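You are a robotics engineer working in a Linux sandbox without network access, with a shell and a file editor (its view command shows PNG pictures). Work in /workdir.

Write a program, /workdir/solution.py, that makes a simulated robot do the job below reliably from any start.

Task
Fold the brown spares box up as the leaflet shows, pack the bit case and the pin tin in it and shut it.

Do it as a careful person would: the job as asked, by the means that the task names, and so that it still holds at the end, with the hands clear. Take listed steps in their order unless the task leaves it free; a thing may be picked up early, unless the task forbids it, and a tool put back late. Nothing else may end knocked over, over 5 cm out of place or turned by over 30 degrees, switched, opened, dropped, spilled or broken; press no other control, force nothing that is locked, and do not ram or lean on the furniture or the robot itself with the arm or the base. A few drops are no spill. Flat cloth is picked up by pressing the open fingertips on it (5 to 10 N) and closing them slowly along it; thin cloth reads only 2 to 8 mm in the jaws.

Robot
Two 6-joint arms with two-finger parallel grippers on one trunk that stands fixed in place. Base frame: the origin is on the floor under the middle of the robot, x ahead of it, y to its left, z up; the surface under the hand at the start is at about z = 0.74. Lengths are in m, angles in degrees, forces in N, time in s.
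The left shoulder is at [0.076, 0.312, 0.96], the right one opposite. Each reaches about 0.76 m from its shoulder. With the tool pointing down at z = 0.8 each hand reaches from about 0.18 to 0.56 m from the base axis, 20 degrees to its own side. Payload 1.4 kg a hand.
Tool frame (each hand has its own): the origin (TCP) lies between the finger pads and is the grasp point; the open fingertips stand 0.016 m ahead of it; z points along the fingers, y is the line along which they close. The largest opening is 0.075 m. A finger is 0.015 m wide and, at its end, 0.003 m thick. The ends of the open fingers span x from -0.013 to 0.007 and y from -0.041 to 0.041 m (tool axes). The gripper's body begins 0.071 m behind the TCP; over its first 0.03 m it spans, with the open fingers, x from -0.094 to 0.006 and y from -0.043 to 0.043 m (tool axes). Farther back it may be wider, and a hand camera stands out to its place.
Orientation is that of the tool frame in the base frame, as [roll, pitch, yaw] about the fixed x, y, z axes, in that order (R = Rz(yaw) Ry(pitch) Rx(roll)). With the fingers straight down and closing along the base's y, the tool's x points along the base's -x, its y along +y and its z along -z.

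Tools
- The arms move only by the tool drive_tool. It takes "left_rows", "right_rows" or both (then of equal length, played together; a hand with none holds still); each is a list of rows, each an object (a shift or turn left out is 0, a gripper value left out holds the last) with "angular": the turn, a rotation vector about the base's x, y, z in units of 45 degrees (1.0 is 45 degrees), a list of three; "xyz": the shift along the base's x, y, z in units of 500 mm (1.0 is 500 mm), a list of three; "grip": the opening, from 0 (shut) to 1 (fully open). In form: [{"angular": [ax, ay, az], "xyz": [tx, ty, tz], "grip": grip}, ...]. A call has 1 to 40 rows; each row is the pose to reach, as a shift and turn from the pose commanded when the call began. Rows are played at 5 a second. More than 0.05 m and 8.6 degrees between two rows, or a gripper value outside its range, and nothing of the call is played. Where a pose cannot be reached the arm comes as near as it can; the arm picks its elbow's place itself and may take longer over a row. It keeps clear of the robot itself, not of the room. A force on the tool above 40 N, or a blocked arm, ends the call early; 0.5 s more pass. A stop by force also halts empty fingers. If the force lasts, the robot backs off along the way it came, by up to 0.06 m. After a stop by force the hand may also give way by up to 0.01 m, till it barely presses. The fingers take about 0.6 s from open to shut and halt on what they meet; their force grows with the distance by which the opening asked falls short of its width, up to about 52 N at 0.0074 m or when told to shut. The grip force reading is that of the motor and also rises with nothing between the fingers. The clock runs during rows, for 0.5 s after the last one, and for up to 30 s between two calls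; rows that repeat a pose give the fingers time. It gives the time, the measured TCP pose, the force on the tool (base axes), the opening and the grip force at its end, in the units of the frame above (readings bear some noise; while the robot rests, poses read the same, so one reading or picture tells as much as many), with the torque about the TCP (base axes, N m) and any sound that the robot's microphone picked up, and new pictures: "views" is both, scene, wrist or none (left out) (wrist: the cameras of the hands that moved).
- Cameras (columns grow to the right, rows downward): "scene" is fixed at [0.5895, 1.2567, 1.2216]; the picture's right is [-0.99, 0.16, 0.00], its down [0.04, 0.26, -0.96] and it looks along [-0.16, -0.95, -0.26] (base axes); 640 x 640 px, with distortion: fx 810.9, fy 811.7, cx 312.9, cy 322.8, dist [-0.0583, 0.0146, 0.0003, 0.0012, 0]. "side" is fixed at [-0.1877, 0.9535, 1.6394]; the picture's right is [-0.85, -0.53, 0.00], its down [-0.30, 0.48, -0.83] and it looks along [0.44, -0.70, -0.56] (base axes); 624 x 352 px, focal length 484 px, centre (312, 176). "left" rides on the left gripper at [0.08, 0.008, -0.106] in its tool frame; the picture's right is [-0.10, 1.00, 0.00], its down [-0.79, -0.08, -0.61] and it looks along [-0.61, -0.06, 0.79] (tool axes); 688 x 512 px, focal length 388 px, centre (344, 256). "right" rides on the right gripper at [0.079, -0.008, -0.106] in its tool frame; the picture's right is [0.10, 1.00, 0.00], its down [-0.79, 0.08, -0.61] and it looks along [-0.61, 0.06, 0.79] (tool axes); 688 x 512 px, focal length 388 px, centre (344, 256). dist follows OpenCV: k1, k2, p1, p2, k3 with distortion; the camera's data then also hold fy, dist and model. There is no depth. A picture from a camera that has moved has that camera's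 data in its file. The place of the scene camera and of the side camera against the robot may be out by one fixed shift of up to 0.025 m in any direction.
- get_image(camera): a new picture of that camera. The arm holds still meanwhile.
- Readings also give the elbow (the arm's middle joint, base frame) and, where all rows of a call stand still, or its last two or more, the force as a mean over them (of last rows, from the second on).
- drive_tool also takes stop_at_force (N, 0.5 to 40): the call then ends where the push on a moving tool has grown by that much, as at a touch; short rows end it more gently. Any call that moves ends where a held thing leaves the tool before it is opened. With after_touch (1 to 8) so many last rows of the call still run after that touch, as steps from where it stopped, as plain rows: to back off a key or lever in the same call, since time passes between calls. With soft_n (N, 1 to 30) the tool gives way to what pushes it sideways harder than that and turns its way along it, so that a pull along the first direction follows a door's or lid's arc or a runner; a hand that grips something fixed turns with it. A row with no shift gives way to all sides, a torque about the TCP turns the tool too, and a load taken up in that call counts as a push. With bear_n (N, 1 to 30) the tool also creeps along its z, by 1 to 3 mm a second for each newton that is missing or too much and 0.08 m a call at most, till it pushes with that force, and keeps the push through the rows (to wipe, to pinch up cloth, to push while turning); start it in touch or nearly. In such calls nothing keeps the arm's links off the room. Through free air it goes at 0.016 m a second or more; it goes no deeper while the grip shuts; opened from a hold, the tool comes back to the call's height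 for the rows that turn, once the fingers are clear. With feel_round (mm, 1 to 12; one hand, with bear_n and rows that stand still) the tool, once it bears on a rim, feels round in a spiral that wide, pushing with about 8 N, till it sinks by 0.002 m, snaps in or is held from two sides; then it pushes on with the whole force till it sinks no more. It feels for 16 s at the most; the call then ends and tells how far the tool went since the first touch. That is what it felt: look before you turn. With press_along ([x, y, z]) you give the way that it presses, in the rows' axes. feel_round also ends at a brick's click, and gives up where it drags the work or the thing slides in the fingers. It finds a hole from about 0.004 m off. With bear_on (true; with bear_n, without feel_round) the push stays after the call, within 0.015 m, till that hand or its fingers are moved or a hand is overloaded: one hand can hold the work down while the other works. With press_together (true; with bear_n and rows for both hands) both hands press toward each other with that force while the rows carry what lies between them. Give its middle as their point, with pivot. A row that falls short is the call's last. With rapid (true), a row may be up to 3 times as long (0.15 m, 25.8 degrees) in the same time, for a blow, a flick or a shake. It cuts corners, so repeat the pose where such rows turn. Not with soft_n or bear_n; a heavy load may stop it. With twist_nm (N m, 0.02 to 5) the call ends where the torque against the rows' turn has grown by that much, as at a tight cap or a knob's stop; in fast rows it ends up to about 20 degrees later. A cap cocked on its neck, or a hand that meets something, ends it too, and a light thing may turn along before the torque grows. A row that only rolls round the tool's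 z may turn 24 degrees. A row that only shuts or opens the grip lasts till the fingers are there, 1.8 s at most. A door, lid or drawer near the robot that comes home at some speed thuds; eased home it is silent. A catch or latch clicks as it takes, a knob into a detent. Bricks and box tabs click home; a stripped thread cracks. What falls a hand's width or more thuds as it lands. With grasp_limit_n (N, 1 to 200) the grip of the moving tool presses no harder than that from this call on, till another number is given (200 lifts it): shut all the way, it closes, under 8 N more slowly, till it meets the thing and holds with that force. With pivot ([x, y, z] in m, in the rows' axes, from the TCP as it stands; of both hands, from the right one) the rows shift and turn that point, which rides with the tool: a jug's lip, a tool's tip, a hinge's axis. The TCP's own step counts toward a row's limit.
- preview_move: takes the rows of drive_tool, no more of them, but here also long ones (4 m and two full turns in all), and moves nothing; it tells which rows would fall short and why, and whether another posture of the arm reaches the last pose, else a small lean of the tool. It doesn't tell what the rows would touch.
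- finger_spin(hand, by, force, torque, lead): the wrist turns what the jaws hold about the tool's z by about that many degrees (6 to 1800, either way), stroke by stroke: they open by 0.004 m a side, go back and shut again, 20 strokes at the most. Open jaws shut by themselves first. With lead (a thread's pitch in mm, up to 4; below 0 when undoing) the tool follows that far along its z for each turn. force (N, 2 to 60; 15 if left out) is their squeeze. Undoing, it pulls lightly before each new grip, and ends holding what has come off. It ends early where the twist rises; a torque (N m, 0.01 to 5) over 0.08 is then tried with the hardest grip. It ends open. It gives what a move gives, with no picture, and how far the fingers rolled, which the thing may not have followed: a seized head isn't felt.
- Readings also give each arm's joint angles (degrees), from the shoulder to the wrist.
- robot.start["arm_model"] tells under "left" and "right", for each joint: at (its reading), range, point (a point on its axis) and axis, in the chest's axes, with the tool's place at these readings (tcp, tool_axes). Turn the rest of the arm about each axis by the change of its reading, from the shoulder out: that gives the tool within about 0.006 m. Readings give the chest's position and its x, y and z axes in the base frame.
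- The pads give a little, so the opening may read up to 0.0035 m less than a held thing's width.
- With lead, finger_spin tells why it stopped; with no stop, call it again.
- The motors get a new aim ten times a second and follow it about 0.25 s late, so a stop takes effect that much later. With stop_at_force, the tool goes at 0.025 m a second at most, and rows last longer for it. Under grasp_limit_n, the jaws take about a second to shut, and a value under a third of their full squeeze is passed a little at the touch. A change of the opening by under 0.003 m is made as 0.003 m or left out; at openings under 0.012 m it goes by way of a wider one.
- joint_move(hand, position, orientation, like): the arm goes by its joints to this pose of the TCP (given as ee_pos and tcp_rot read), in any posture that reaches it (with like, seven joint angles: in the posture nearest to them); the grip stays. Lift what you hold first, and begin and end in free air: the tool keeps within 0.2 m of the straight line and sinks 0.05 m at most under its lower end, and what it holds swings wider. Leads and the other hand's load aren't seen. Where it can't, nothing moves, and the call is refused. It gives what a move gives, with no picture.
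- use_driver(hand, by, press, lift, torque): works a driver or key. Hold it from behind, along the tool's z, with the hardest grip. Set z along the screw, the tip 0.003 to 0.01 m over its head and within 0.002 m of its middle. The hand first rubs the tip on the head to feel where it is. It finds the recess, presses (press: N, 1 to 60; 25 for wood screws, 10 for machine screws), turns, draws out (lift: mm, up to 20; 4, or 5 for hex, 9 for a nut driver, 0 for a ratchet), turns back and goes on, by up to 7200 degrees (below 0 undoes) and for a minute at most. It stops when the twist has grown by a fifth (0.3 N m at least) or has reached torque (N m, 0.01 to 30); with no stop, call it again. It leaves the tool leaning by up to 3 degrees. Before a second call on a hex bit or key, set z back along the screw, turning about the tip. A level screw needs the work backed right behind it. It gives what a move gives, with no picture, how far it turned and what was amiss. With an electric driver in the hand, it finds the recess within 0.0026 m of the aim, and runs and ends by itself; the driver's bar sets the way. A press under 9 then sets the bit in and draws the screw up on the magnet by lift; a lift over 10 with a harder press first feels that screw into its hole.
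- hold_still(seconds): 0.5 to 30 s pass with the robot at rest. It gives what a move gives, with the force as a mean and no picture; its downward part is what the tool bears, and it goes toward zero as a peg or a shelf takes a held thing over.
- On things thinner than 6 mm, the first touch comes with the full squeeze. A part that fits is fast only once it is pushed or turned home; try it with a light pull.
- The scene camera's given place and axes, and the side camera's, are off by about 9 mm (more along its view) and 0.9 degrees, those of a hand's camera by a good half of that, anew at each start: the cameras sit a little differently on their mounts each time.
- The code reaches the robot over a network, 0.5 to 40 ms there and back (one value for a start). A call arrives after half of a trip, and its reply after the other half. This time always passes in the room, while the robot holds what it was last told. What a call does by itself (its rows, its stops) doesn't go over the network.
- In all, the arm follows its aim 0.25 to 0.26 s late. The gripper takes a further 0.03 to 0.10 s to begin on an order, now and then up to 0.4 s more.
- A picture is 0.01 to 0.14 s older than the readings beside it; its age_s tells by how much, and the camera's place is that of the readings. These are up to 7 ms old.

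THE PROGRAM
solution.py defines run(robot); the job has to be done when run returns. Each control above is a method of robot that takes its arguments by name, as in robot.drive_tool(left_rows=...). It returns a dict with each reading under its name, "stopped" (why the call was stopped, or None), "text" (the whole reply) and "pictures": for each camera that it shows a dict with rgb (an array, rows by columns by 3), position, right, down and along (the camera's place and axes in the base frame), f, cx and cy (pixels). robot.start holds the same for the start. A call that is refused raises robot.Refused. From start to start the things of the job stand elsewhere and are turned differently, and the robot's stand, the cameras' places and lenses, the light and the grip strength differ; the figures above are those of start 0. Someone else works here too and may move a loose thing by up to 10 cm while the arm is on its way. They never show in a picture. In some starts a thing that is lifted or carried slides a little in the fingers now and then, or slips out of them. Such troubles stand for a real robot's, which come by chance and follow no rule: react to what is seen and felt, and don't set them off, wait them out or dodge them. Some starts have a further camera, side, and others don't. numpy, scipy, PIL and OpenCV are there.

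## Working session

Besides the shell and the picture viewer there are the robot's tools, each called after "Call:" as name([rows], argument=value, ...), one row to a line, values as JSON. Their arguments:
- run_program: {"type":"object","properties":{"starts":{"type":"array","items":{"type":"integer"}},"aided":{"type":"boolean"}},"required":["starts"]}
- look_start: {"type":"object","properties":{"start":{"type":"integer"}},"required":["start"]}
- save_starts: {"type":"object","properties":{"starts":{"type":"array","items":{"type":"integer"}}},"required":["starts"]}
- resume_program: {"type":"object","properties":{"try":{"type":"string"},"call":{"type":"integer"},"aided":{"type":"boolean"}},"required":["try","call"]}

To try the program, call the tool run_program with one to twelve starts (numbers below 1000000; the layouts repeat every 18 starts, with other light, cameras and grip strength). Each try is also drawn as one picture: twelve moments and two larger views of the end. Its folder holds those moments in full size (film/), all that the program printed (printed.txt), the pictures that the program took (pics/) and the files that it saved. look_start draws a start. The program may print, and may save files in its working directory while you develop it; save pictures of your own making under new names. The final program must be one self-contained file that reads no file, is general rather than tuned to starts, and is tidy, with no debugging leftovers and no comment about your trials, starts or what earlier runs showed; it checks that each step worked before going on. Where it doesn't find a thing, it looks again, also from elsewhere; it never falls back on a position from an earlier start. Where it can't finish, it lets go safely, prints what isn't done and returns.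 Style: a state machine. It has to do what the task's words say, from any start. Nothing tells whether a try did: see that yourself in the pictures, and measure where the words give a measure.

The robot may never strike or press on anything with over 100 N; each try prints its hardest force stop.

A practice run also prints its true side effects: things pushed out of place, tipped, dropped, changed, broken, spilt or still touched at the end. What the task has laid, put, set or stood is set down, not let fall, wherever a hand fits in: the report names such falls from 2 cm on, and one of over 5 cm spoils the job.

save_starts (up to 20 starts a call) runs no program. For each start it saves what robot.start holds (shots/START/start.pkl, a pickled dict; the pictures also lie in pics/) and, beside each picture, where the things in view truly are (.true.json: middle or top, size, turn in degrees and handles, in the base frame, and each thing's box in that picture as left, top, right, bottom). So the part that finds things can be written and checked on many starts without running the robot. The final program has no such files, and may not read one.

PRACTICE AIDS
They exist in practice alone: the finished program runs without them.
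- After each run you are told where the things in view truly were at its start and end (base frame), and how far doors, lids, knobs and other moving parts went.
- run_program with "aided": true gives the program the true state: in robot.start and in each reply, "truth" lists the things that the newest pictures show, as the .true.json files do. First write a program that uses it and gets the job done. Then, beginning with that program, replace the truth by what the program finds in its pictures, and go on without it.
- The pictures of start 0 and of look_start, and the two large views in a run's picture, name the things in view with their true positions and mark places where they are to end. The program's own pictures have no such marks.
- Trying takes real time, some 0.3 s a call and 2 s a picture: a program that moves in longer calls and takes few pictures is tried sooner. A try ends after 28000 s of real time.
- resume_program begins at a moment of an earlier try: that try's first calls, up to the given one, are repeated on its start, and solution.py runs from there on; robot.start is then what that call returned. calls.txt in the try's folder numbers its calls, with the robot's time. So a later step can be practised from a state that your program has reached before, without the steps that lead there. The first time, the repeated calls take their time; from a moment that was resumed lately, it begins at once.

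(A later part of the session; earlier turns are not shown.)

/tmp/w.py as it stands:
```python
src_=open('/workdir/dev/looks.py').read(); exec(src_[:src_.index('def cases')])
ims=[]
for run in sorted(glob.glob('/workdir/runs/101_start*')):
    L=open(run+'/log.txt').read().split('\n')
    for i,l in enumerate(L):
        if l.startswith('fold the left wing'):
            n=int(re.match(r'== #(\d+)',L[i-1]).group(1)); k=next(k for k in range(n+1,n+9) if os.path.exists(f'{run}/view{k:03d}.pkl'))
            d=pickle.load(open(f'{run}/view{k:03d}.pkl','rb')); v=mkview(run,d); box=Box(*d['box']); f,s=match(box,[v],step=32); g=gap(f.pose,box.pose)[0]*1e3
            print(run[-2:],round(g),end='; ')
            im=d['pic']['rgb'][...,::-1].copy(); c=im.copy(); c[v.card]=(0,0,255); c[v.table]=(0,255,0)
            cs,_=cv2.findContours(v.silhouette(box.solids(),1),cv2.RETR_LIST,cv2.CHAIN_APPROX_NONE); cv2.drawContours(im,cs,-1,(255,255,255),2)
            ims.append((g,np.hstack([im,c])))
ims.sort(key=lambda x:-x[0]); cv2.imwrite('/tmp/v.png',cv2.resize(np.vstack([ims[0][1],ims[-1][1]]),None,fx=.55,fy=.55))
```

```bash
cd /workdir; cat src/6_fold.py
```

```text
# ---------------------------------------------------------------- folding

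TRAY_PLACE = on_table(0.384, 0.087)       # where the box stands while its sides and front are folded up, ...
ROLL_PLACE = on_table(0.395, 0.083)       # ... while the front is rolled over, ...
LID_PLACE = on_table(0.34, 0.105, 7)      # ... and from then on
DRAG_SPOTS = ((0, 113), (48, 76), (-48, 76), (-83, 74), (-130, 68), (83, 74), (120, 70), (200, 70))


def swing(angle):
    """The back's and the lid's angles when the lid has been pushed this far round in all."""
    back = np.interp(angle, (73, 132, 145, 155, 165, 180), (40, 75, 82, 86, 88, 89))
    return {"back": back, "lid": angle - back}


class Folder(Bench):
    """The moves that fold the box. Creases spring back, so each is bent too far and held there."""

    stuck = False   # whether the lid has been felt to stick

    def at(self, spot, rot, opening=0.0, push=(0, 0, 0), at=(0, 0, 0)):
        return touch(self.box.pose, spot, rot, opening, push, at)

    def reached(self, side):
        """Where the hand's working point has got to, in the box frame (mm)."""
        return apply(inv(self.box.pose) @ self.rig[side].tool, self.rig[side].way.point) / MM

    def tipping(self, point, axis, degrees):
        """The motion that turns the box about a line of its own frame."""
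        return self.box.pose @ about(np.array(point) * MM, axis, degrees) @ inv(self.box.pose)

    def on_base(self, side, v):
        e = SIDES[side]
        return self.at((0, v, CARD), hand(-e * 25, 22, -e * 65))

    def beside(self, side, v, z, lean=35, push=(0, 0, 0)):
        e = SIDES[side]
        return self.at((0, e * v, z), hand(0, lean, -e * 80), push=push)

    def hold_down(self, side, way, newtons):
        self.travel({side: way.up(77)})
        self.play({side: [way.up(12)]}, 0.2)
        self.play({side: [way, way.pressing(newtons)]}, 0.06)

    def let_go(self, side, opening=35):
        way = self.risen(side)
        self.play({side: [way, way.opened(opening)]}, grasp_limit_n=FULL_GRIP)
        self.lift(side)

    def grip(self, side, thickness, newtons=FULL_GRIP):
        """Shut the jaws on card."""
        self.play({side: [self.rig[side].way.opened(0)]}, hold=0.6, grasp_limit_n=newtons)
        if not thickness - 2.6 < self.rig[side].opening < thickness + 5:
            raise Trouble(f"the {side} hand has missed the card")

    def shift(self, side, way, goal):
        """Slide the box to the goal with the hand that grips it. Gives the hand's new waypoint."""
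        way = way.moved(goal @ inv(self.box.pose))
        self.play({side: [way.pressing(1)]}, 0.06, 15, 0.4)
        self.box = self.box.at(goal)
        return way

    def drag(self, goal):
        """Slide the flat blank to the goal under two fingers. To turn it, they stand near its panels' corners."""
        avoid, poses = self.obstacles(), [blend(self.box.pose, goal, s) for s in np.linspace(0, 1.04, 5)]
        spots = [np.array([apply(where, np.array((u, e * v, CARD)) * MM) for where in poses])
                 for side, e in SIDES.items() for u, v in DRAG_SPOTS if v < SIDE_FOLD or self.box[side + " side"] < 5]

        def track(side, path):
            for lean in (15, 5, 25, 35, 45):
                rot = turn(X, -SIDES[side] * 5) @ hand(0, lean, self.rig[side].facing(path.mean(0)) / 2)
                ways = [touch(pose(p=spot), (0, 0, 0), rot) for spot in path]
                if (self.fits(side, [ways[0].up(60), *ways, ways[-1].up(60)])
                        and self.fits(side, [ways[0].up(60), ways[0].up(14)], avoid)):
                    return ways

        pairs = [(left, right) for left, right in permutations(spots, 2) if (left - right)[:, 1].min() > 0.125]
        for pair in sorted(pairs, key=lambda pair: np.linalg.norm((pair[0] - pair[1])[2] - Y * 0.225)):
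            tracks = {side: track(side, path) for side, path in zip(SIDES, pair)}
            if all(tracks.values()):
                self.approach({side: ways[0].up(60) for side, ways in tracks.items()})
                self.haul(tracks, 11)
                self.lift(*SIDES, by=45)
                self.box = self.box.at(goal)
                return
        raise Trouble("the blank is out of reach")

    def lift_side(self, side):
        """Pinch a flat side's edge against a finger that stands on the base, and tip it up."""
        e, width = SIDES[side], 135 - SIDE_FOLD

        def pinch(tilt, span, opening, v=66):
            rot = turn(X, e * tilt) @ hand(0, 0.6 * max(0, tilt - 10) - 1)
            return self.at((0, e * v, CARD), rot, opening, (0, 0, -22), (3, -e * span / 2, 0))

        first = pinch(-4, WIDE, WIDE, 64)
        self.approach({side: first.pressing(0).up(67), OTHER[side]: self.beside(OTHER[side], 170, 130, 15)})
        self.play({side: [first.pressing(0).up(12)]}, 0.15)
        self.play({side: [first.pressing(0).up(1), first]}, 0.05)
        self.play({side: [pinch(tilt, 68, 50) for tilt in (-4, -4, *np.arange(-4, -0.9, 0.5))]}, 0.05, hold=0,
                  grasp_limit_n=15)
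        inside, path = self.rig[side].opening - width, []
        for angle in range(4, 60, 4):
            edge = inside + width * cos(angle), width * sin(angle) - CARD / 2
            if bearing(edge) < 24:
                tilt = bearing(edge)
                path.append(pinch(tilt, np.hypot(*edge), 50))
        self.play({side: path}, 0.08, 25, 0.6)
        wide = pinch(tilt, WIDE, WIDE)
        self.play({side: [wide, wide.pressing(0), wide.pressing(0).up(7), pinch(0, WIDE, WIDE).pressing(0).up(57)]},
                  grasp_limit_n=FULL_GRIP)

    def fold_side(self, side):
        e, other = SIDES[side], OTHER[side]

        def arc(angle, newtons=0.0, radius=30.0):
            c, s = cos(angle), sin(angle)
            return self.beside(side, SIDE_FOLD + radius * c + 3 * s, CARD / 2 + radius * s - 3 * c,
                               push=(0, -e * newtons * s, newtons * c))

        hold = self.on_base(other, e * 5)
        self.approach({side: self.beside(side, 130, 70, 15), other: hold.up(77)})
        self.play({side: [self.beside(side, 152, 25)], other: [hold.up(17)]}, 0.2)
        self.play({side: [self.beside(side, 145, 12), self.beside(side, 138, 2.5)],
                   other: [hold, hold.pressing(18)]}, 0.06)
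        self.play({side: [self.beside(side, 131, 3), arc(12, 1, 38)]
                   + [arc(a, min(5, a / 8), max(30, 40 - a / 5)) for a in (*range(20, 136, 8), 138)]}, 0.05, hold=4)
        self.play({side: [arc(a) for a in range(135, 55, -15)] + [self.beside(side, 120, 60)]})
        self.lift(side, other)

    def on_ear(self, side, end, angle, radius):
        """The spot low on an ear's outside where a fingertip pushes it, and the push's direction."""
        name, k = f"{side} {end} ear", 1 if end == "back" else -1
        return self.box.on(name, (k * (EAR_FOLD + radius), SIDES[side] * 107, -6), {name: angle, side + " side": 82})

    def fold_back_ear(self, side):
        """Push the ear round with the inner finger, and squeeze it against the side."""
        e = SIDES[side]

        def jaws(spot, angle, opening, push=(0, 0, 0)):
            rot = turn(X, -e * np.interp(angle, (40, 85), (31, 0))) @ hand(e * np.interp(angle, (10, 75), (55, 0)), 5, 0)
            return self.at(spot, rot, opening, push, (0, -e * opening / 2, 0))

        def ear(angle, newtons=0.0):
            spot, normal = self.on_ear(side, "back", angle, 36)
            return jaws(spot, angle, np.interp(angle, (45, 80), (0, 117 - e * spot[1])), normal * newtons)

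        self.play({side: [ear(-25).up(60), ear(-25)]}, 0.15)
        self.play({side: [ear(a, 2.2 * (a > 0)) for a in range(-25, 76, 10)]}, 0.06, hold=0)
        self.play({side: [ear(a, 2) for a in range(85, 126, 10)]}, 0.06, hold=0)
        self.play({side: [jaws((37, e * 76, 18), 125, 16)]}, 0.02, hold=3)
        self.play({side: [ear(a) for a in range(120, 74, -15)] + [ear(75).up(60)]})

    def fold_front_ear(self, side):
        e = SIDES[side]

        def ear(angle, newtons=0.0):
            lean, toward, radius = (np.interp(angle, (0, 45, 90, 135), values) for values in
                                    ((38, 31, 20, 12), (100, 66, 32, 35), (42, 41, 39, 36)))
            spot, normal = self.on_ear(side, "front", angle, radius)
            return self.at(spot, hand(-e * (110 + max(0, angle) / 9), lean, -e * toward), push=normal * newtons)

        self.play({side: [self.at((-60, e * 150, 110), hand(-e * 70, 20, -e * 90)), ear(-25).up(60), ear(-25)]}, 0.15)
        self.play({side: [ear(a, 2.6 * (a > 0)) for a in (*range(-25, 136, 12), 138)]}, 0.07, hold=3)
        self.play({side: [ear(a) for a in range(135, 44, -15)] + [ear(45).up(60)]}, 0.12)

    def fold_ears(self, side, ends):
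        """Fold the side's ears at these ends in, and push the side upright again."""
        e, other = SIDES[side], OTHER[side]
        hold = self.on_base(other, -e * 50)
        self.approach({side: self.beside(side, 150, 110, 15), other: hold.up(77)})
        self.hold_down(other, hold, 20)
        for end in ends:
            (self.fold_front_ear if end == "front" else self.fold_back_ear)(side)
        outside = [self.beside(side, 130, 90, 25), self.beside(side, 125, 30, 25)]
        self.play({side: outside + [self.beside(side, 92, 30, 25, (0, -2 * e, 0))]}, 0.12, hold=1.6)
        self.play({side: outside[::-1]}, 0.12)
        self.lift(other)

    def on_side(self, side, u, angle, lean):
        """The open jaws astride a standing side."""
        e = SIDES[side]
        spot, _ = self.box.on(side + " side", (u, e * 107, CARD / 2), {side + " side": angle})
        return self.at(spot, turn(X, -e * (90 - angle)) @ hand(0, lean), 30)

    def scoop(self, spot, angle, lean, push):
        """The left hand's lower finger under the left edge of a panel that has swung so far up
        (> 0: toward the robot), at this spot of the box frame."""
        rot = turn(Y, -angle / 3.5)
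        tip = spot + rot @ (10 * sin(0.7 * angle), 0, -8)
        return self.at(np.maximum(tip, (-np.inf, -np.inf, 5.5)), rot @ turn(X, -60) @ hand(0, lean), WIDE, push,
                       (0, WIDE / 2, 0))

    def raise_front(self):
        """Tilt the box by its right side, slip a finger under the front and swing that up."""
        def arc(angle, share=1.0, v=76):
            radius = 54 + 0.2 * max(0, angle - 30)
            force = share * spring(angle) / (radius * MM)
            return self.scoop((-FOLD - radius * cos(angle), v, CARD / 2 + radius * sin(angle)), -angle, -14,
                              (force * sin(angle), -share * angle / 30, force * cos(angle)))

        wall, outside = self.on_side("right", 0, self.box["right side"], 5), arc(0, 0, 114)
        self.approach({"right": wall.up(60), "left": outside.up(70)})
        self.play({"right": [wall], "left": [outside.up(10)]}, 0.15)
        self.grip("right", CARD)
        wall, pivot = wall.opened(0), self.box.on("right side", (0, -107, CARD / 2))[0]
        tilt = self.tipping((253, 0, 0), Y, 5) @ self.tipping(pivot, X, 18)
        self.play({"right": [wall.moved(tilt)], "left": [outside]}, 0.05, 15)
        self.play({"left": [arc(0, 0)]}, 0.06)
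        self.play({"right": [wall.up(5)]}, 0.04, 15)
        self.let_go("right", 30)
        self.hold_down("right", self.at((-12, -25, CARD), hand(45, 34, 80)), 24)
        self.play({"left": [arc(a) for a in (*range(15, 61, 9), 65, 71, 77, 83, 90)]}, 0.06, hold=4)
        self.play({"left": [arc(a, 0) for a in range(81, 53, -9)] + [arc(54, 0, 140), self.beside("left", 170, 110)]})
        self.lift("right")

    def roll_front(self):
        """Push the front upright, roll it over the ears, squeeze it flat and let its tabs into their slots."""
        def jaws(spot, lean, opening, finger, push):
            return self.at(spot, turn(Y, -lean) @ hand(-90, 22), opening, push, (3, finger * opening / 2, 0))

        def curl(front, roll, lean, push, opening=0.0, away=0.0):
            spot, _ = self.box.on("inner", (INNER_FOLD - 24, 36, -away - 3 * cos(roll)),
                                  {"front": front, "top": roll / 2, "inner": roll / 2})
            return jaws(spot, lean, opening, 1, push)

        def cup(front, lean=36, opening=72, away=0.0):
            """The jaws round a front that is rolled already, but not latched."""
            spot, normal = self.box.on("front", (-FOLD - 37, 36, -away), {"front": front})
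            way = jaws(spot, lean, opening, -1, normal * max(0, front - 52) / 10)
            return replace(way, point=way.point * (1, -1, 1))

        def squeeze(z, opening, lean, push):
            return jaws((-64, 36, z), lean, opening, -1, push)

        wall = self.take("right", self.on_side("right", 15, self.box["right side"], 3), CARD, FULL_GRIP, ROLL_PLACE)
        self.play({"right": [way.pressing(12) for way in (wall, self.on_side("right", 15, 88, 3).opened(0))]}, 0.05, 20)
        self.look({"right side": 88, "front": self.box["front"]}, ["left"])

        front = self.box["front"]
        angles = np.linspace(front, 88, 6)
        if self.box["top"] + self.box["inner"] < 50:
            first = curl(front - 4, 0, 19, (0, 0, 0), away=12)
            moves = ([curl(a, 0, 24, (2.4 * (a - front) / (88 - front), 0, 0)) for a in angles],
                     [curl(88, a, 24, (3.8, 0, 0), 2.5 * a) for a in (5, 10, 15, 20)],
                     [curl(88, a, 23, (4.9 - a / 36, 0, (30 - a) / 8), 50) for a in range(30, 91, 10)])
        else:
            first = cup(front, away=10)
            moves = ([cup(a) for a in angles], [cup(88, 36, 40), cup(88, 20, 42)])
        self.travel({"left": first.moved(pose(p=(-0.026, 0, 0.06)))})
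        self.play({"left": [first.moved(pose(p=(-0.017, 0, 0.022))), first]}, 0.12)
        for path in moves:
            self.play({"left": path}, 0.05, hold=0.4)
        if self.reached("left")[0] < -42:
            raise Trouble("the front has not rolled over")
        self.play({"left": [squeeze(28, 40, 15, (2, 0, -8)), squeeze(24, 36, 8, (1, 0, -6)),
                            squeeze(20, 33, 3, (0, 0, -4))]}, 0.04)
        self.play({"left": [squeeze(17, 26, 0, (0, 0, -3)), squeeze(15, 22, 0, (0, 0, -2)),
                            squeeze(13, 10, 0, (0, 0, -2)).opened(0)]}, 0.01, hold=1)
        self.let_go("right", 30)
        self.seat_tabs()

    def seat_tabs(self):
        """Slacken the grip on the rolled front under the right hand's push, until its tabs slip home and click."""
        squeezing = self.rig["left"].way.pressing(5)
        top = self.at((self.reached("left")[0] + 9, -52, 47), hand(15, 30, 85))
        self.play({"right": [top.up(43), top.up(8)]})
        self.play({"right": [top.up(1), top.pressing(18)]}, 0.05, hold=0.6)
        for opening, newtons in ((0, 24), (0, 15), (0, 10), (0, 6), (14, FULL_GRIP), (0, FULL_GRIP)) * 3:
            self.play({"left": [squeezing.opened(opening)]}, hold=1, grasp_limit_n=newtons)
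            if self.latched:
                break
        way = self.risen("left")
        self.play({"left": [way, way.opened(30 if self.latched else 60)]}, grasp_limit_n=FULL_GRIP)
        self.lift(*SIDES, by=60)

    def take(self, side, way, thickness, newtons, goal):
        """Come down on a wall, grip it and slide the box to the goal. Gives the hand's waypoint."""
        self.approach({side: way.up(65)})
        self.play({side: [way]}, 0.12)
        self.grip(side, thickness, newtons)
        return self.shift(side, way.opened(0), goal)

    def grab_front(self, lean=35):
        return self.take("right", self.at((-58.3, -50, 24), hand(90, lean), 35), 3 * CARD, 16, LID_PLACE)

    def slide(self, goal):
        """Take the box to the goal by a standing side, which spares the front's tabs."""
        motion, avoid = goal @ inv(self.box.pose), self.obstacles()
        for u, lean, side in product((-10, 20, -30), (5, 17, -7, 30), self.standing_sides()):
            way = self.on_side(side, u, self.box[side + " side"], lean).up(7)
            ways = [way.up(65), way, way.moved(motion), way.moved(motion).up(65)]
            if self.fits(side, ways) and self.fits(side, [way.up(65), way.up(35)], avoid):
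                self.park(OTHER[side])
                self.take(side, way, CARD, FULL_GRIP, goal)
                return self.let_go(side, 30)
        raise Trouble("the box is out of reach")

    def standing_sides(self):
        return [side for side in SIDES if self.box[side + " side"] > 55]

    def raise_back(self):
        """Tilt the box by its front, slip a finger under the lid and swing lid and back up."""
        def arc(angle, share=1.0, v=108):
            lid = min(angle / 4, 15) + max(0, angle - 105)
            force = share * (spring(angle - lid) / 0.105 if angle <= 105 else spring(lid) / 0.062)
            spot, _ = self.box.on("lid", (FOLD + 105, v, CARD / 2), {"back": angle - lid, "lid": lid})
            return self.scoop(spot, angle, 10, (-force * sin(angle), -share * angle / 60, force * cos(angle)))

        front, outside = self.grab_front(), arc(0, 0, 143)
        self.travel({"left": outside.up(70)})
        self.play({"left": [outside.up(10)], "right": [front.moved(self.tipping((-63, 0, 0), Y, -9))]}, 0.15, 30)
        self.play({"left": [outside.up(5), arc(0, 0).up(5)]}, 0.06)
        self.play({"left": [arc(15)], "right": [front.pressing(12)]}, 0.04, 15)
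        self.play({"left": [arc(a) for a in (*range(20, 61, 10), *range(70, 116, 9))]}, 0.08, hold=3)
        self.play({"left": [arc(a, 0) for a in range(105, 55, -10)] + [arc(55, 0, 160), self.beside("left", 180, 140)]})
        self.let_go("right")

    def astride(self, side, panel, spot, slant, angles=None, push=(0, 0, 0)):
        """The shut jaws on both faces of a panel, come from its far edge at a slant from the hand's side."""
        e, motion = SIDES[side], self.box.local(panel, angles)
        rot = motion[:3, :3] @ turn(Z, e * slant) @ ((0, 0, -1), (e, 0, 0), (0, -e, 0))
        return self.at(apply(motion, np.array(spot) * (1, e, 1) * MM) / MM, rot, 0, push)

    def on_wing(self, side, angles=None, push=(0, 0, 0)):
        return self.astride(side, side + " wing", (LID_FOLD + 75, WING_FOLD + 21, CARD / 2), 38, angles, push)

    def leftward(self, way, mm):
        return way.moved(pose(p=self.box.pose[:3, 1] * mm * MM))

    def crease_lid(self):
        """Tilt the box until the left wing is in reach, and bend the lid against the back by it."""
        back, lid = self.box["back"], self.box["lid"]

        def bent(angle, share=1.0):
            force = share * spring(angle, 2 * WING_FOLD) / (WALL * MM)
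            return self.on_wing("left", {"lid": angle}, (force * sin(back), 0, -force * cos(back)))

        front, tilt = self.grab_front(), pose(p=X * 0.012) @ self.tipping((-63, 0, 0), Y, -25)
        self.play({"right": [front.moved(tilt).pressing(3)]}, 0.15)
        rot = self.on_wing("left", {"lid": lid + 8}).pose[:3, :3]
        wing = Way(tilt @ pose(rot, self.on_wing("left").pose[:3, 3]), 50)
        self.travel({"left": self.leftward(wing, 40)})
        self.play({"left": [wing]}, 0.08)
        self.grip("left", CARD)
        self.play({"left": [bent(30)], "right": [replace(front, push=self.box.pose[:3, :3] @ (-2, 0, -12))]}, 0.08, 25)
        self.play({"left": [bent(45), bent(64)]}, 0.08, 25, 3)
        self.play({"left": [bent(52, 0.6), bent(40, 0.2), bent(32, 0)]}, 0.08, 25)
        way = self.risen("left").opened(30)
        self.play({"left": [way, way.back(50)]})
        self.let_go("right")

    def twist_wing(self, side):
        def wing(angle):
            return self.on_wing(side, {side + " wing": angle})

        first = self.on_wing(side).opened(50)
        self.travel({side: first.back(40)})
        self.play({side: [first]}, 0.08)
        self.grip(side, CARD)
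        self.play({side: [wing(a) for a in np.linspace(self.box[side + " wing"], 134, 13)]}, hold=3)
        self.play({side: [wing(a) for a in np.linspace(134, 80, 6)] + [wing(80).opened(25)]
                   + [wing(a).opened(35).back(50) for a in (80, 60, 40, 20)]})

    def squeezing(self, side, out, slant):
        """The waypoints on which the jaws come to a standing wing, so far out on the lid; those on which
        a fingertip pushes it inward and squeezes it against the lid; and those on which they leave."""
        def jaws(v, before, behind, push=(0, 0), out=out):
            push = self.box.local("lid")[:3, :3] @ (0, -SIDES[side] * push[0], push[1])
            return self.astride(side, "lid", (LID_FOLD + out, v, (before - behind) / 2), slant, None,
                                push).opened(before + behind)

        return ([jaws(118, 25, 10)],
                [jaws(97, 26, 10), jaws(90, 29, 9, (1.2, 0.3)), jaws(82, 27, 4, (2.5, 0)), jaws(72, 23, 0, (3.5, 0)),
                 jaws(64, 16, 0, (4, 0)), jaws(58, 10, 0, (4, 0))],
                [jaws(60, 25, 0), jaws(62, 42, 0), jaws(62, 50, 7), jaws(112, 50, 7, out=2 * out - 12)])

    def squeeze_wing(self, side):
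        come, inward, leave = self.squeezing(side, 76, 60)
        hold = self.rig[OTHER[side]].way
        against = [replace(hold, push=-way.push, point=apply(inv(hold.pose) @ way.pose, way.point)) for way in inward]
        self.play({side: come})
        self.play({side: inward, OTHER[side]: against}, 0.04, hold=3)
        self.play({side: leave, OTHER[side]: [hold]}, 0.08)

    def square_wings(self):
        """Squeeze both wings once more, each hand against the other."""
        come, inward, leave = (dict(zip(SIDES, paths)) for paths in
                               zip(*(self.squeezing(side, 56, 52) for side in SIDES)))
        self.approach({side: path[0].back(30) for side, path in come.items()})
        self.play(come)
        self.play(inward, 0.04, hold=3)
        self.play(leave, 0.08)
        self.stuck = False

    def fold_wing(self, side):
        """Clamp the lid with the other hand and tilt the box by it into reach. A twist sets the wing
        nearly square, and a squeeze so square that it will pass inside the side."""
        other, level = OTHER[side], self.box
        tilt = self.tipping((-63, 0, 0), Y, level["back"] + level["lid"] - 100)
        clear_of_wing = level[other + " wing"] > 30
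        hold = self.astride(other, "lid", (FLAP_FOLD - 10, 47 if clear_of_wing else 58, CARD / 2), 63)
        self.approach({side: self.beside(side, 130, 190, 15), other: hold.opened(50).back(44)})
        self.play({other: [hold.opened(50)]}, 0.08)
        self.grip(other, CARD)
        self.play({other: [hold.moved(blend(np.eye(4), tilt, s)) for s in (0.5, 1)]}, 0.08, 25)
        self.box = level.at(tilt @ level.pose)
        self.twist_wing(side)
        self.squeeze_wing(side)
        self.play({other: [hold.moved(blend(tilt, np.eye(4), s)) for s in (0.5, 1)]}, 0.08, 25)
        self.box = level.bent({side + " wing": 89})
        self.play({other: [hold.opened(30), hold.opened(30).back(44)]})

    def fold_flap(self):
        """Tilt the box until the flap is in reach, and twist that in, giving with the lid."""
        back, lid = self.box["back"], self.box["lid"]

        def flap(angle):
            give = np.clip(143 - back - lid - 0.8 * angle, 51 - back - lid, 0) / 2
            return self.astride("left", "flap", (FLAP_FOLD + 14, 40, CARD / 2), 28,
                                {"back": back + give, "lid": lid + give, "flap": angle})

        front, tilt = self.grab_front(lean=45), self.tipping((-63, 0, 0), Y, -12)
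        self.play({"right": [front.moved(tilt).pressing(3)]})
        first = flap(self.box["flap"]).moved(tilt).opened(50)
        self.travel({"left": self.leftward(first, 65)})
        self.play({"left": [first]}, 0.08)
        self.grip("left", CARD)
        angles = np.linspace(self.box["flap"] + 18, 112, 11)
        self.play({"left": [flap(a) for a in angles], "right": [front.pressing(10)]}, hold=4)
        last = flap(62).opened(30)
        self.play({"left": [flap(a) for a in np.linspace(112, 62, 6)] + [last, last.back(50)]})
        self.lift("left", by=50)
        self.let_go("right")

    def ridge(self, angle, flap, share=0.0, away=0.0, wide=None, newtons=0.0):
        """The right hand's jaws across the ridge between lid and flap, bending the flap that far in;
        or, with `wide` (opening, lean), only the finger on the lid."""
        angles = {**swing(angle), "flap": flap}
        lid, lid_normal = self.box.on("lid", (FLAP_FOLD - 22, -5, -away - (0 if wide else 3)), angles)
        tip, flap_normal = self.box.on("flap", (FLAP_FOLD + 21, -5, -away), angles)
        lever = (tip - self.box.on("lid", (LID_FOLD, 0, 0), angles)[0]) * MM
        fu, fz = share * np.linalg.solve([flap_normal[::2], (-lever[2], lever[0])],
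                                         (0.195 * max(0, flap - 60), spring(angles["lid"], 2 * WING_FOLD)))
        opening, lean = wide or (np.linalg.norm(lid - tip), bearing((lid - tip)[::2]))
        return self.at(lid, turn(Y, -lean) @ hand(90, 30), opening, (fu, 0, fz) + newtons * lid_normal,
                       (3, -opening / 2, 0))

    def backstop(self, away=0.0, newtons=0.0):
        return self.at((68 + away, -5, 33), hand(-75, 32, -125), push=(-newtons, 0, 0))

    def shut(self):
        """Hold the box down by a corner and swing the lid over; then back it from behind,
        bend the flap in behind the front and press it home."""
        def swinging(angle, away=0.0):
            wide = 72, np.interp(angle, (75, 130), (12, 0))
            return self.ridge(angle, 62, away=away, wide=wide, newtons=0.02 * (angle - rest))

        def check(angle, u):
            """The finger on the lid must have got this far, or a wing has come down on a side."""
            self.stuck = self.reached("right")[0] > u
            if self.stuck:
                self.play({"right": [swinging(a) for a in np.linspace(angle, rest, 9)] + [first, first.back(70)]}, 0.06)
                raise Trouble("the lid has stuck")

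        rest = self.box["back"] + self.box["lid"]
        first = swinging(rest, 16 + 45 * cos(rest))
        corner = self.at((-55.5, 78, 47), hand(-80, 48, -86), 4, at=(6, 0, 0))
        self.approach({"left": corner.up(60), "right": first.back(70)})
        self.play({"left": [corner.up(8)], "right": [first]})
        self.play({"left": [corner.up(1), corner.pressing(15)]}, 0.05)
        self.play({"right": [swinging(angle) for angle in np.linspace(rest, 138, 9)]}, 0.06, hold=0.4)
        check(138, 5)
        self.play({"left": [corner, corner.up(5).back(50)], "right": [swinging(138), swinging(142)]})
        self.play({"left": [self.beside("left", 150, 120)], "right": [swinging(149)]}, 0.12, hold=0.4)
        check(149, -7)
        self.play({"left": [self.backstop(14).up(70), self.backstop(14)]}, 0.12)
        self.play({"left": [self.backstop()], "right": [self.ridge(149, 62, newtons=1)]}, 0.04)
        tuck = ([self.ridge(149, flap, 0.45) for flap in (70, 80, 88, 95, 100, 104)]
                + [self.ridge(angle, 104, 0.45) for angle in (152, 157, 160, 163, 165, 167)])
        self.play({"right": tuck, "left": [self.backstop(0, max(0, way.push @ self.box.pose[:3, 0] - 1))
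                                           for way in tuck]}, 0.03, 15)
        home = [self.ridge(167, 104, wide=wide, newtons=2) for wide in ((35, 15), (42, -6))]
        home += [self.ridge(angle, 90, wide=(42, -6), newtons=n) for angle, n in ((174, 3), (178, 3.5))]
        self.play({"right": home, "left": [self.backstop(0, 1)]}, 0.03, 15, 2)
        self.play({"left": [self.backstop(8)]})
        self.lift(*SIDES)
        self.play({side: [self.leftward(self.risen(side), 60 * e)] for side, e in SIDES.items()}, 0.15)
```

```bash
cd /workdir; cat src/7_pack.py src/8_job.py; cat dev/w.py dev/t2.py | head -120
```

```text
# ---------------------------------------------------------------- packing

SLOTS = {"bit case": -35, "pin tin": 37}                  # v of each item's place in the box
HOMES = {"left": (0.35, 0.34), "right": (0.35, -0.11)}    # where each hand has things best in reach
PACKING_LEANS = (15, 7, 22, 29)                           # those that keep the hand off lid and front
HOVER, LOW, HIGH = 70, 14, 53                             # heights of looking, carrying and passing the walls, mm


def raised(where, mm):
    return pose(p=Z * mm * MM) @ where


def holding(where, lean):
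    """The open jaws across an item."""
    return touch(where, (0, 0, 3.5 + 7 * sin(lean)), hand(0, lean), WIDE - 3)


class Packer(Bench):
    """The moves that fetch the items, park them and put them in the box. A plan is
    the hand to use, its waypoints from hovering over the item on, and the skill to use them."""

    def packed(self, name):
        if name not in self.items:
            return False
        u, v, _ = apply(inv(self.box.pose), item_solid(name, self.items[name])).T / MM
        v = v * np.sign(SLOTS[name])
        return self.latched and -54 < u.min() and u.max() < 58 and -8 < v.min() and v.max() < 81

    def in_the_way(self, name, zone):
        return name in self.items and (footprint([item_solid(name, self.items[name])]) & zone).any()

    def hands_for(self, name):
        return sorted(SIDES, key=lambda side: np.linalg.norm(self.items[name][:2, 3] - self.rig[side].points[0, :2]))

    def clear(self, name, poses, height):
        """Whether the item can pass through these poses at this height (mm)."""
        solids = self.box.solids() + [item_solid(other, self.items[other]) for other in self.items if other != name]
        blocked = footprint([solid for solid in solids if solid[:, 2].max() > TABLE + (height - 4) * MM])
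        blocked = (distance_to(blocked) < 0.008) | (self.room < 0.008)
        blocked &= distance_to(footprint([item_solid(name, poses[0])])) > 0.008
        swept = [item_solid(name, blend(a, b, s)) for a, b in zip(poses, poses[1:]) for s in np.linspace(0, 1, 12)]
        return not (footprint(swept) & blocked).any()

    def grips(self, side, where, leans, avoid):
        """An item's poses, either way round, and the leans in which this hand can take it."""
        for lean, flip in product(leans, (0, 180)):
            way = holding(where @ pose(turn(Z, flip)), lean)
            if self.fits(side, [way, way.up(HOVER)], avoid):
                yield where @ pose(turn(Z, flip)), lean

    def plan_packing(self, name):
        avoid = self.obstacles(name)
        for side in self.hands_for(name):
            slot, over, beside = (self.box.pose @ pose(p=np.array(spot) * MM) for spot in
                                  ((0, SLOTS[name], CARD), (-8, SLOTS[name], HIGH), (10, SIDES[side] * 155, 0)))
            for where, lean in self.grips(side, self.items[name], PACKING_LEANS, avoid):
                if np.abs(apply(inv(self.box.pose), where[:3, 3])[:2]).max() < SIDE_FOLD * MM:
                    route = [raised(where, HIGH)]
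                else:
                    height = LOW if self.clear(name, [where, beside], LOW) else HIGH
                    route = [raised(where, height), raised(beside, height), raised(beside, HIGH)]
                ways = [holding(stop, lean) for stop in (*route, over, raised(slot, 32), slot)]
                narrow = [way.opened(ITEMS[name][1]) for way in ways]
                if self.fits(side, narrow[:-2], avoid) and self.fits(side, narrow[-3:]):
                    ways = [holding(where, lean).up(HOVER), holding(where, lean), *ways]
                    return side, ways, partial(self.carry, into_box=True)
        return self.plan_parking(name, footprint([]))

    def plan_parking(self, name, zone):
        """Take the item as near to a hand's home as can be, outside the zone: carried, or else towed."""
        avoid, start = self.obstacles(name), self.items[name]
        others = [item_solid(other, self.items[other]) for other in self.items if other != name]
        space = np.min([distance_to(footprint(self.box.solids() + others)), distance_to(zone) + 0.02, self.room], 0)
        for side in self.hands_for(name):
            spots = np.array(list(product(np.arange(0.23, 0.58, 0.02), np.arange(-0.45, 0.55, 0.02))))
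            spots = spots[(look_up(space, spots) > 0.065) & (SIDES[side] * (spots[:, 1] - self.box.pose[1, 3]) > 0)]
            spots = sorted(spots, key=lambda spot: np.linalg.norm(spot - HOMES[side]))
            for where, lean in self.grips(side, start, (15, 5, 27, 38), avoid):
                for spot, turned in product(spots[:25], (0, 40, -40, 80, -80)):
                    end = on_table(*spot, self.rig[side].facing(spot) + turned)
                    ways = [holding(where, lean).up(HOVER)] + [holding(stop, lean) for stop in
                                                               (where, raised(where, LOW), raised(end, LOW), end)]
                    if (self.fits(side, [holding(end, 15).up(HOVER), holding(end, 15)], avoid)
                            and self.clear(name, [where, end], LOW) and self.fits(side, ways[2:], avoid)):
                        return side, ways, self.carry
            ends = (on_table(*spot, yaw_of(start)) for spot in spots if np.linalg.norm(spot - start[:2, 3]) > 0.03)
            ends = islice((end for end in ends if self.clear(name, [start, end], 0)), 25)
            for end in sorted(ends, key=lambda end: not any(self.grips(side, end, PACKING_LEANS[:2], avoid))):
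                facing = self.rig[side].facing(start[:3, 3])
                for lean, turned, aside in product((20, 32, 42), (0, 60, -60), (0, 35, -35)):
                    a, b = (touch(pose(p=stop[:3, 3]), (0, 0, ITEMS[name][2] + 2),
                                  hand(facing + turned, slope, facing + aside))
                            for stop, slope in ((start, lean), (end, 20)))
                    ways = [a.up(HOVER).opened(WIDE), a, b, b.up(HOVER).opened(WIDE)]
                    if self.fits(side, [a]) and self.fits(side, ways, avoid):
                        return side, ways, self.tow
        raise Trouble(f"no way to take the {name}")

    def sight(self, name, side):
        """Note the item from where the hand is or else from either side of there; forget it if it isn't seen."""
        way, avoid = self.risen(side), self.obstacles()
        misfit = self.note_item(name, [self.rig.view(side)])
        for turned in (60, -60):
            path = [way, way.up(30), way.up(30).moved(about(way.pose[:3, 3], Z, turned))]
            if misfit > 16 and self.fits(side, path, avoid):
                self.play({side: path}, hold=0.4)
                misfit = self.note_item(name, [self.rig.view(side)])
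                self.play({side: path[::-1]})
        if misfit > 16:
            self.items.pop(name)
            raise Trouble(f"the {name} is not where it was")

    def move(self, name, plan):
        """Hover over the item until a picture from there bears the plan out, and follow that."""
        for _ in range(4):
            (side, ways, skill), expected = plan(), self.items[name]
            self.park(OTHER[side])
            self.travel({side: ways[0]})
            self.sight(name, side)
            for found in (self.items[name], self.items[name] @ pose(turn(Z, 180))):
                distance, angle = gap(found, expected)
                if distance < 0.009 and angle < 8:
                    skill(name, side, [way.moved(found @ inv(expected)) for way in ways[:2]] + ways[2:])
                    return self.sight(name, side)
        raise Trouble(f"no steady view of the {name}")

    def carry(self, name, side, ways, into_box=False):
        """Grip the item at the second waypoint and let it go at the last."""
        width, arm = ITEMS[name][1], self.rig[side]
        pick, *path = (way.opened(width - 16) for way in ways[1:])
        self.play({side: ways[:2]}, 0.12)
        self.play({side: [pick]}, hold=0.8, grasp_limit_n=30)
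        held = arm.opening
        if abs(held - width) > 6:
            raise Trouble(f"the {name} is not in the jaws")
        try:
            for way in path:
                if into_box and way is path[-2]:
                    self.confirm(side)
                self.play({side: [way]}, 0.04 if way is path[-1] else 0.14, carrying=True)
                if arm.opening < width - 6:
                    raise Trouble(f"the {name} has slipped out")
        except Trouble:
            self.items.pop(name)
            if arm.opening > width - 6:
                self.put_back(side, pick)
            raise
        loose = ways[-1].opened(held + 10)
        self.play({side: [loose, loose, loose.up(25), loose.up(HOVER).opened(held + 20)]}, grasp_limit_n=FULL_GRIP)

    def put_back(self, side, pick):
        """Take what the hand holds back to where it was picked up, and lower it until it rests on something."""
        self.rig.relax(side)
        now, over = self.rig[side].way.opened(pick.opening), pick.up(HIGH + CARD)
        self.play({side: [now.up((over.pose - now.pose)[2, 3] / MM), over]}, carrying=True)
        self.play({side: [pick]}, 0.03, carrying=True, stop_at_force=8)

    def tow(self, name, side, ways):
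        _, a, b, away = ways
        self.haul({side: [a, b]}, 8)
        self.play({side: [away]}, 0.12)

    def find(self, name):
        """Look for an item: over the whole table, then from close by at each part of it."""
        if self.note_item(name, self.survey()) < 30:
            return
        for side, spot in product(SIDES, product((0.3, 0.58), (0.12, 0.36))):
            target = np.array(spot) * (1, SIDES[side])
            way = viewpoint(target, self.rig[side].facing(target), 0.5 * target[0] - 0.05, 0.36)
            if self.fits(side, [way], self.obstacles()):
                self.park(OTHER[side])
                self.travel({side: way})
                if self.note_item(name, [self.rig.view(side)]) < 30:
                    return


# ---------------------------------------------------------------- the state machine

# the part of the table that the hands need for folding
WORK_ROOM = np.array([(0.2, 0.31), (0.5, 0.36), (0.56, 0.28), (0.48, -0.06), (0.39, -0.105), (0.26, -0.075)])


@dataclass
class State:
    """A step of the job: whether it is done, how to do it, and the angles it is to leave."""
    name: str
    done: bool
    action: Callable
    angles: dict = field(default_factory=dict)
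    tries: int = 4


def stages(where, goal):
    """The poses by way of which the box goes to the goal: a long turn is made there, in parts."""
    turned = wrap(yaw_of(goal) - yaw_of(where))
    if abs(turned) < 50:
        return [goal]
    parts = int(abs(turned) / 55) + 1
    return [on_table(*goal[:2, 3], yaw_of(where) + turned * i / parts)
            for i in range(int(gap(where, goal)[0] < 0.025), parts + 1)]


class Job(Folder, Packer):
    failed = False   # whether the last state ran into trouble

    def swept(self, poses):
        """The table map's cells that the box needs to pass through these poses."""
        return distance_to(footprint([solid for a, b in zip(poses, poses[1:]) for s in np.linspace(0, 1, 12)
                                      for solid in self.box.at(blend(a, b, s)).solids()])) < 0.012

    def placing(self, folding):
        """The states that bring the box to its place and keep the items out of its and the hands' way."""
        goal = LID_PLACE if self.latched else TRAY_PLACE
        distance, angle = gap(self.box.pose, goal)
        slack = 0.4 if self.failed else 2 if not folding else 1.2 if self.box["left side"] > 9 else 0.7
        placed = distance < 0.014 * slack and angle < 4 * slack
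        poses = [self.box.pose] + ([self.box.pose] if placed else stages(self.box.pose, goal))
        room = footprint([WORK_ROOM] if folding else [])
        for name in ITEMS:
            yield State(f"move the {name} out of the way",
                        self.packed(name) or not self.in_the_way(name, self.swept(poses[:2]) | room & placed),
                        partial(self.move, name, partial(self.plan_parking, name, self.swept(poses) | room)), tries=8)
        yield State("put the box in place", placed,
                    partial(self.slide if self.standing_sides() else self.drag, poses[1]), tries=14)

    def states(self):
        """All states in the leaflet's order."""
        yield State("find the blank", self.calibrated, self.calibrate, tries=3)
        if not self.calibrated:
            return
        box = self.box
        shut, folding = box["back"] + box["lid"] > 170, box["flap"] < 45
        if not shut:
            for name in ITEMS:
                yield State(f"find the {name}", name in self.items, partial(self.find, name), tries=8)
            yield from self.placing(folding)
        if not self.latched:
            for side in SIDES:
                name = side + " side"
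                yield State(f"lift the {name}", box[name] > 9, partial(self.lift_side, side), {name: 18}, 7)
                yield State(f"fold the {name} up", box[name] > 55, partial(self.fold_side, side), {name: 77})
            for side in SIDES:
                ends = [end for end in ("back", "front") if box[f"{side} {end} ear"] < 65]
                yield State(f"fold the {side} ears in", not ends and box[side + " side"] > 69,
                            partial(self.fold_ears, side, ends),
                            {side + " side": 78, side + " front ear": 88, side + " back ear": 88})
            yield State("fold the front up", box["front"] > 30, self.raise_front, {"front": 45})
        yield State("roll the front over until its tabs click", self.latched, self.roll_front,
                    {"front": 88, "top": 85, "inner": 95, "left side": 88, "right side": 88})
        yield State("fold the back up", box["back"] > 32, self.raise_back, {"back": 44, "lid": 1})
        yield State("crease the lid", box["lid"] > 20, self.crease_lid, {"lid": 31})
        for side in SIDES:
            name = side + " wing"
            yield State(f"fold the {name} in", box[name] > 70, partial(self.fold_wing, side), {name: 89})
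        yield State("fold the flap in", not folding, self.fold_flap, {"flap": 61})
        for name in ITEMS:
            yield State(f"pack the {name}", shut or self.packed(name),
                        partial(self.move, name, partial(self.plan_packing, name)), tries=8)
        yield State("square the wings", not self.stuck, self.square_wings)
        yield State("shut the lid", shut, self.shut, {**swing(180), "flap": 87})

    def back_off(self, side):
        """Stop pushing, let go and draw the hand away."""
        self.rig.relax(side)
        arm = self.rig[side]
        way = arm.way.opened(min(WIDE, arm.opening + 16))
        self.play({side: [way]}, hold=0.6, grasp_limit_n=FULL_GRIP)
        for path in ([way.back(35), way.back(35).up(40)], [way.back(35)], [way.up(50)],
                     [self.homeward(side, way, 30).up(35)]):
            if way.pose[2, 3] < TABLE + 0.22 and self.fits(side, path, leeway=0):
                return self.play({side: path}, 0.08)

    def attempt(self, action, *arguments):
        """Run an action. Gives whether it went through; if not, the hands are left free."""
        try:
            action(*arguments)
            return True
        except Trouble as trouble:
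            print("  trouble:", trouble)
        for side in SIDES:
            with suppress(Trouble):
                self.back_off(side)
        return False

    def run(self):
        tries = Counter()
        while state := next((state for state in self.states() if not state.done), None):
            tries[state.name] += 1
            if tries[state.name] > state.tries:
                break
            print(state.name)
            self.failed = not self.attempt(state.action)
            if self.calibrated and not any(self.attempt(self.look, state.angles) for _ in range(2)):
                break
        self.attempt(self.park, *SIDES)
        undone = [state.name for state in self.states() if not state.done]
        print("Not done: " + "; ".join(undone) if undone else "The box is folded, packed and shut.")


def run(robot):
    Job(robot).run()

# ======== dev wrapper
import pickle, os, time
np.set_printoptions(linewidth=200,suppress=True,precision=1)
class Spy:
    NAMES={'front':'front wall','top':'wall top','inner':'inner wall','back':'back wall','flap':'lid flap','left wing':'left lid wing','right wing':'right lid wing'}
    def __init__(s,robot): s.r=robot; s.n=0; s.truth={}; s.start=robot.start; s.Refused=robot.Refused; s.t=0; s.off=None; s.seen={}; s.tr(robot.start)
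    def tr(s,o):
        s.t=o.get('t',s.t)
        for t in o.get('truth') or []: s.truth[t['name'].replace('brown spares box','B')]=t
    def __getattr__(s,k):
        f=getattr(s.r,k)
        def g(**a):
            o=f(**a); s.n+=1; s.tr(o); s.last=o
            if k=='drive_tool':
                extra=[l for l in o['text'].split('\n') if not l.startswith(('t:','left_','right_','chest','head p','left joints allow','right joints allow','stops so far','stopped in'))]
                if extra or o['stopped']: print(f'  #{s.n} >>',o['stopped'],extra)
            return o
        return g
    def ang(s,n): return s.truth.get('B '+s.NAMES.get(n,n),{}).get('now',0)
    def pose(s,n='B'):
        b=s.truth[n]; T=on_table(*b['centre'][:2],b['yaw']+90*(n=='B'))
        return T if s.off is None else s.off@T
    def changes(s):
        o=' '.join(''.join(w[0] for w in k[2:].split())+'=%.0f'%t['now'] for k,t in sorted(s.truth.items()) if 'now' in t and abs(t['now']-s.seen.get(k,0))>=1.5)
        s.seen.update({k:t['now'] for k,t in s.truth.items() if 'now' in t and abs(t['now']-s.seen.get(k,0))>=1.5}); return o
    def boxerr(s,B):
        if 'B' not in s.truth: return ''
        d=inv(B)@s.pose(); return 'box[%.0f %.0f %.0f]'%(*(d[:2,3]*1000),yaw_of(d))+(' t%s'%s.truth['B']['tilt'] if s.truth['B']['tilt'] else '')
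def short(n): return ''.join(w[0] for w in n.split()) if ' ' in n else n
def spy_on(job,spy):
    rig=job.rig; play0=Rig.play; keep=[]
    def play(paths,*a,**k):
        try: return play0(rig,paths,*a,**k)
        finally:
            if job.box is not None and job.calibrated:
                o=[]
                for h in paths:
                    A=rig[h]; T=inv(job.box.pose)@A.tool
                    if T[2,3]<.17 and (VERBOSE or A.way.push.any()): o.append(f"{h[0]} {apply(T,A.way.point)*1000} F{np.round(job.box.pose[:3,:3].T@spy.last[h+'_force']).astype(int)} w{A.opening:.1f}/{spy.last[h+'_gripper_force']:.0f}")
                c=spy.changes()
                if o or c: print(f'  #{spy.n}',*o,c,spy.boxerr(job.box.pose))
    job.play=rig.play=play
    def view(side):
        v=Rig.view(rig,side); p=spy.last['pictures'][side]
        pickle.dump(dict(pic={k:p[k] for k in('rgb','f','cx','cy')},eye=v.eye,q=v.q,side=side,truth=spy.truth,off=spy.off,box=job.box and (job.box.pose,job.box.angles)),open(f'view{spy.n:03d}.pkl','wb')); return v
    rig.view=view
    def look(expected=None,*a,**k):
        spy.looks=spy.__dict__.get("looks",0)+1
        r=type(job).look(job,expected,*a,**k); b=job.box
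        print(f'  #{spy.n} t={spy.t:.0f} saw {b.pose[:2,3]*1000} {yaw_of(b.pose):.1f}',spy.boxerr(b.pose),' '.join(f'{short(n)}={b[n]:.0f}/{spy.ang(n):.0f}' for n in expected or ()),spy.changes()); return r
    job.look=look
def save(job,spy):
    d={k:v for k,v in job.__dict__.items() if k not in('rig','play','look','box','states','attempt')}
    arms={h:{**a.__dict__,'way':a.way.__dict__} for h,a in job.rig.arms.items()}
    pickle.dump(dict(d=d,arms=arms,box=job.box and job.box.__dict__,clicks=job.rig.clicks,spy={k:getattr(spy,k) for k in('n','truth','off','seen')}),open(f'state{spy.n}.pkl','wb'))
def load(job,spy,f):
    S=pickle.load(open(f,'rb')); job.__dict__.update(S['d']); job.rig.clicks=S.get('clicks',0); job.box=Box(**S['box']); spy.__dict__.update(S['spy'])
    for h,a in S['arms'].items(): a['mount_error']=a['mount_error'] if a['mount_error'].ndim==2 else twist(a['mount_error']); job.rig[h].__dict__.update(a); job.rig[h].way=Way(**a['way']); job.rig[h].adrift=False
_print=print; LOG=open('log.txt','w',buffering=1)
def print(*a,**k): _print(*a,file=LOG,**k)
class Stop(Exception): pass
_refine=refine
def refine(*a,**k):
    r=_refine(*a,**k)
    if 'free' not in k: print('   refine',r[1],round(r[2],2))
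    return r
_rf=robust_fit
def robust_fit(res,sp):
    x=_rf(res,sp); f=res(x); print('cal rms %.2f mean %.2f'%(f.std(),np.abs(f).mean()),len(f)//6,*[v for a in x[3:].reshape(2,18) for v in (a[:3]*1e3,np.degrees(a[6:12]),a[12:15]*1e3)]); return x
def run(robot):
    spy=Spy(robot)
    if RESUME: spy.start=pickle.load(open('/workdir/shots/1/start.pkl','rb'))
    job=Job(spy); spy_on(job,spy); t0=time.time()
    if RESUME: load(job,spy,RESUME)
    def states():
        if job.calibrated and spy.off is None and 'B' in spy.truth: spy.off=job.box.pose@inv(spy.pose()); print('off',(job.box.pose-inv(spy.off)@job.box.pose)[:2,3]*1000,round(yaw_of(spy.off),1))
        if job.calibrated: save(job,spy)
        for st in Job.states(job):
            if not st.done and spy.__dict__.get('shown')!=spy.n:
                spy.shown=spy.n
                print(f'== #{spy.n} t={spy.t:.0f} real={time.time()-t0:.0f}',*[f'{short(n)} {w[:2,3]*1000}'+(f' err{(inv(spy.pose(n))@w)[:2,3]*1000} {(yaw_of(inv(spy.pose(n))@w)+90)%180-90:.0f}' if n in spy.truth else '') for n,w in job.items.items()])
                if STOP and re.search(STOP,st.name): raise Stop()
                again=spy.__dict__.get('prev')==st.name and not st.name.startswith(('put','move','pack')); spy.prev=st.name
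                spy.troubles=spy.__dict__.get('troubles',0)+again
                if spy.troubles>=MAXT: raise Stop()
            yield st
    job.states=states
    def attempt(action,*a):
        ok=Job.attempt(job,action,*a); spy.troubles=getattr(spy,'troubles',0)+(not ok) if 'troubles' in spy.__dict__ else int(not ok)
        if spy.troubles>=MAXT: raise Stop()
        return ok
    job.attempt=attempt
    try: job.run()
    except Stop: pass
    _print('calls',spy.n,'real',round(time.time()-t0),'troubles',spy.__dict__.get('troubles'),open('log.txt').read().split('\n')[-2][:200])
```

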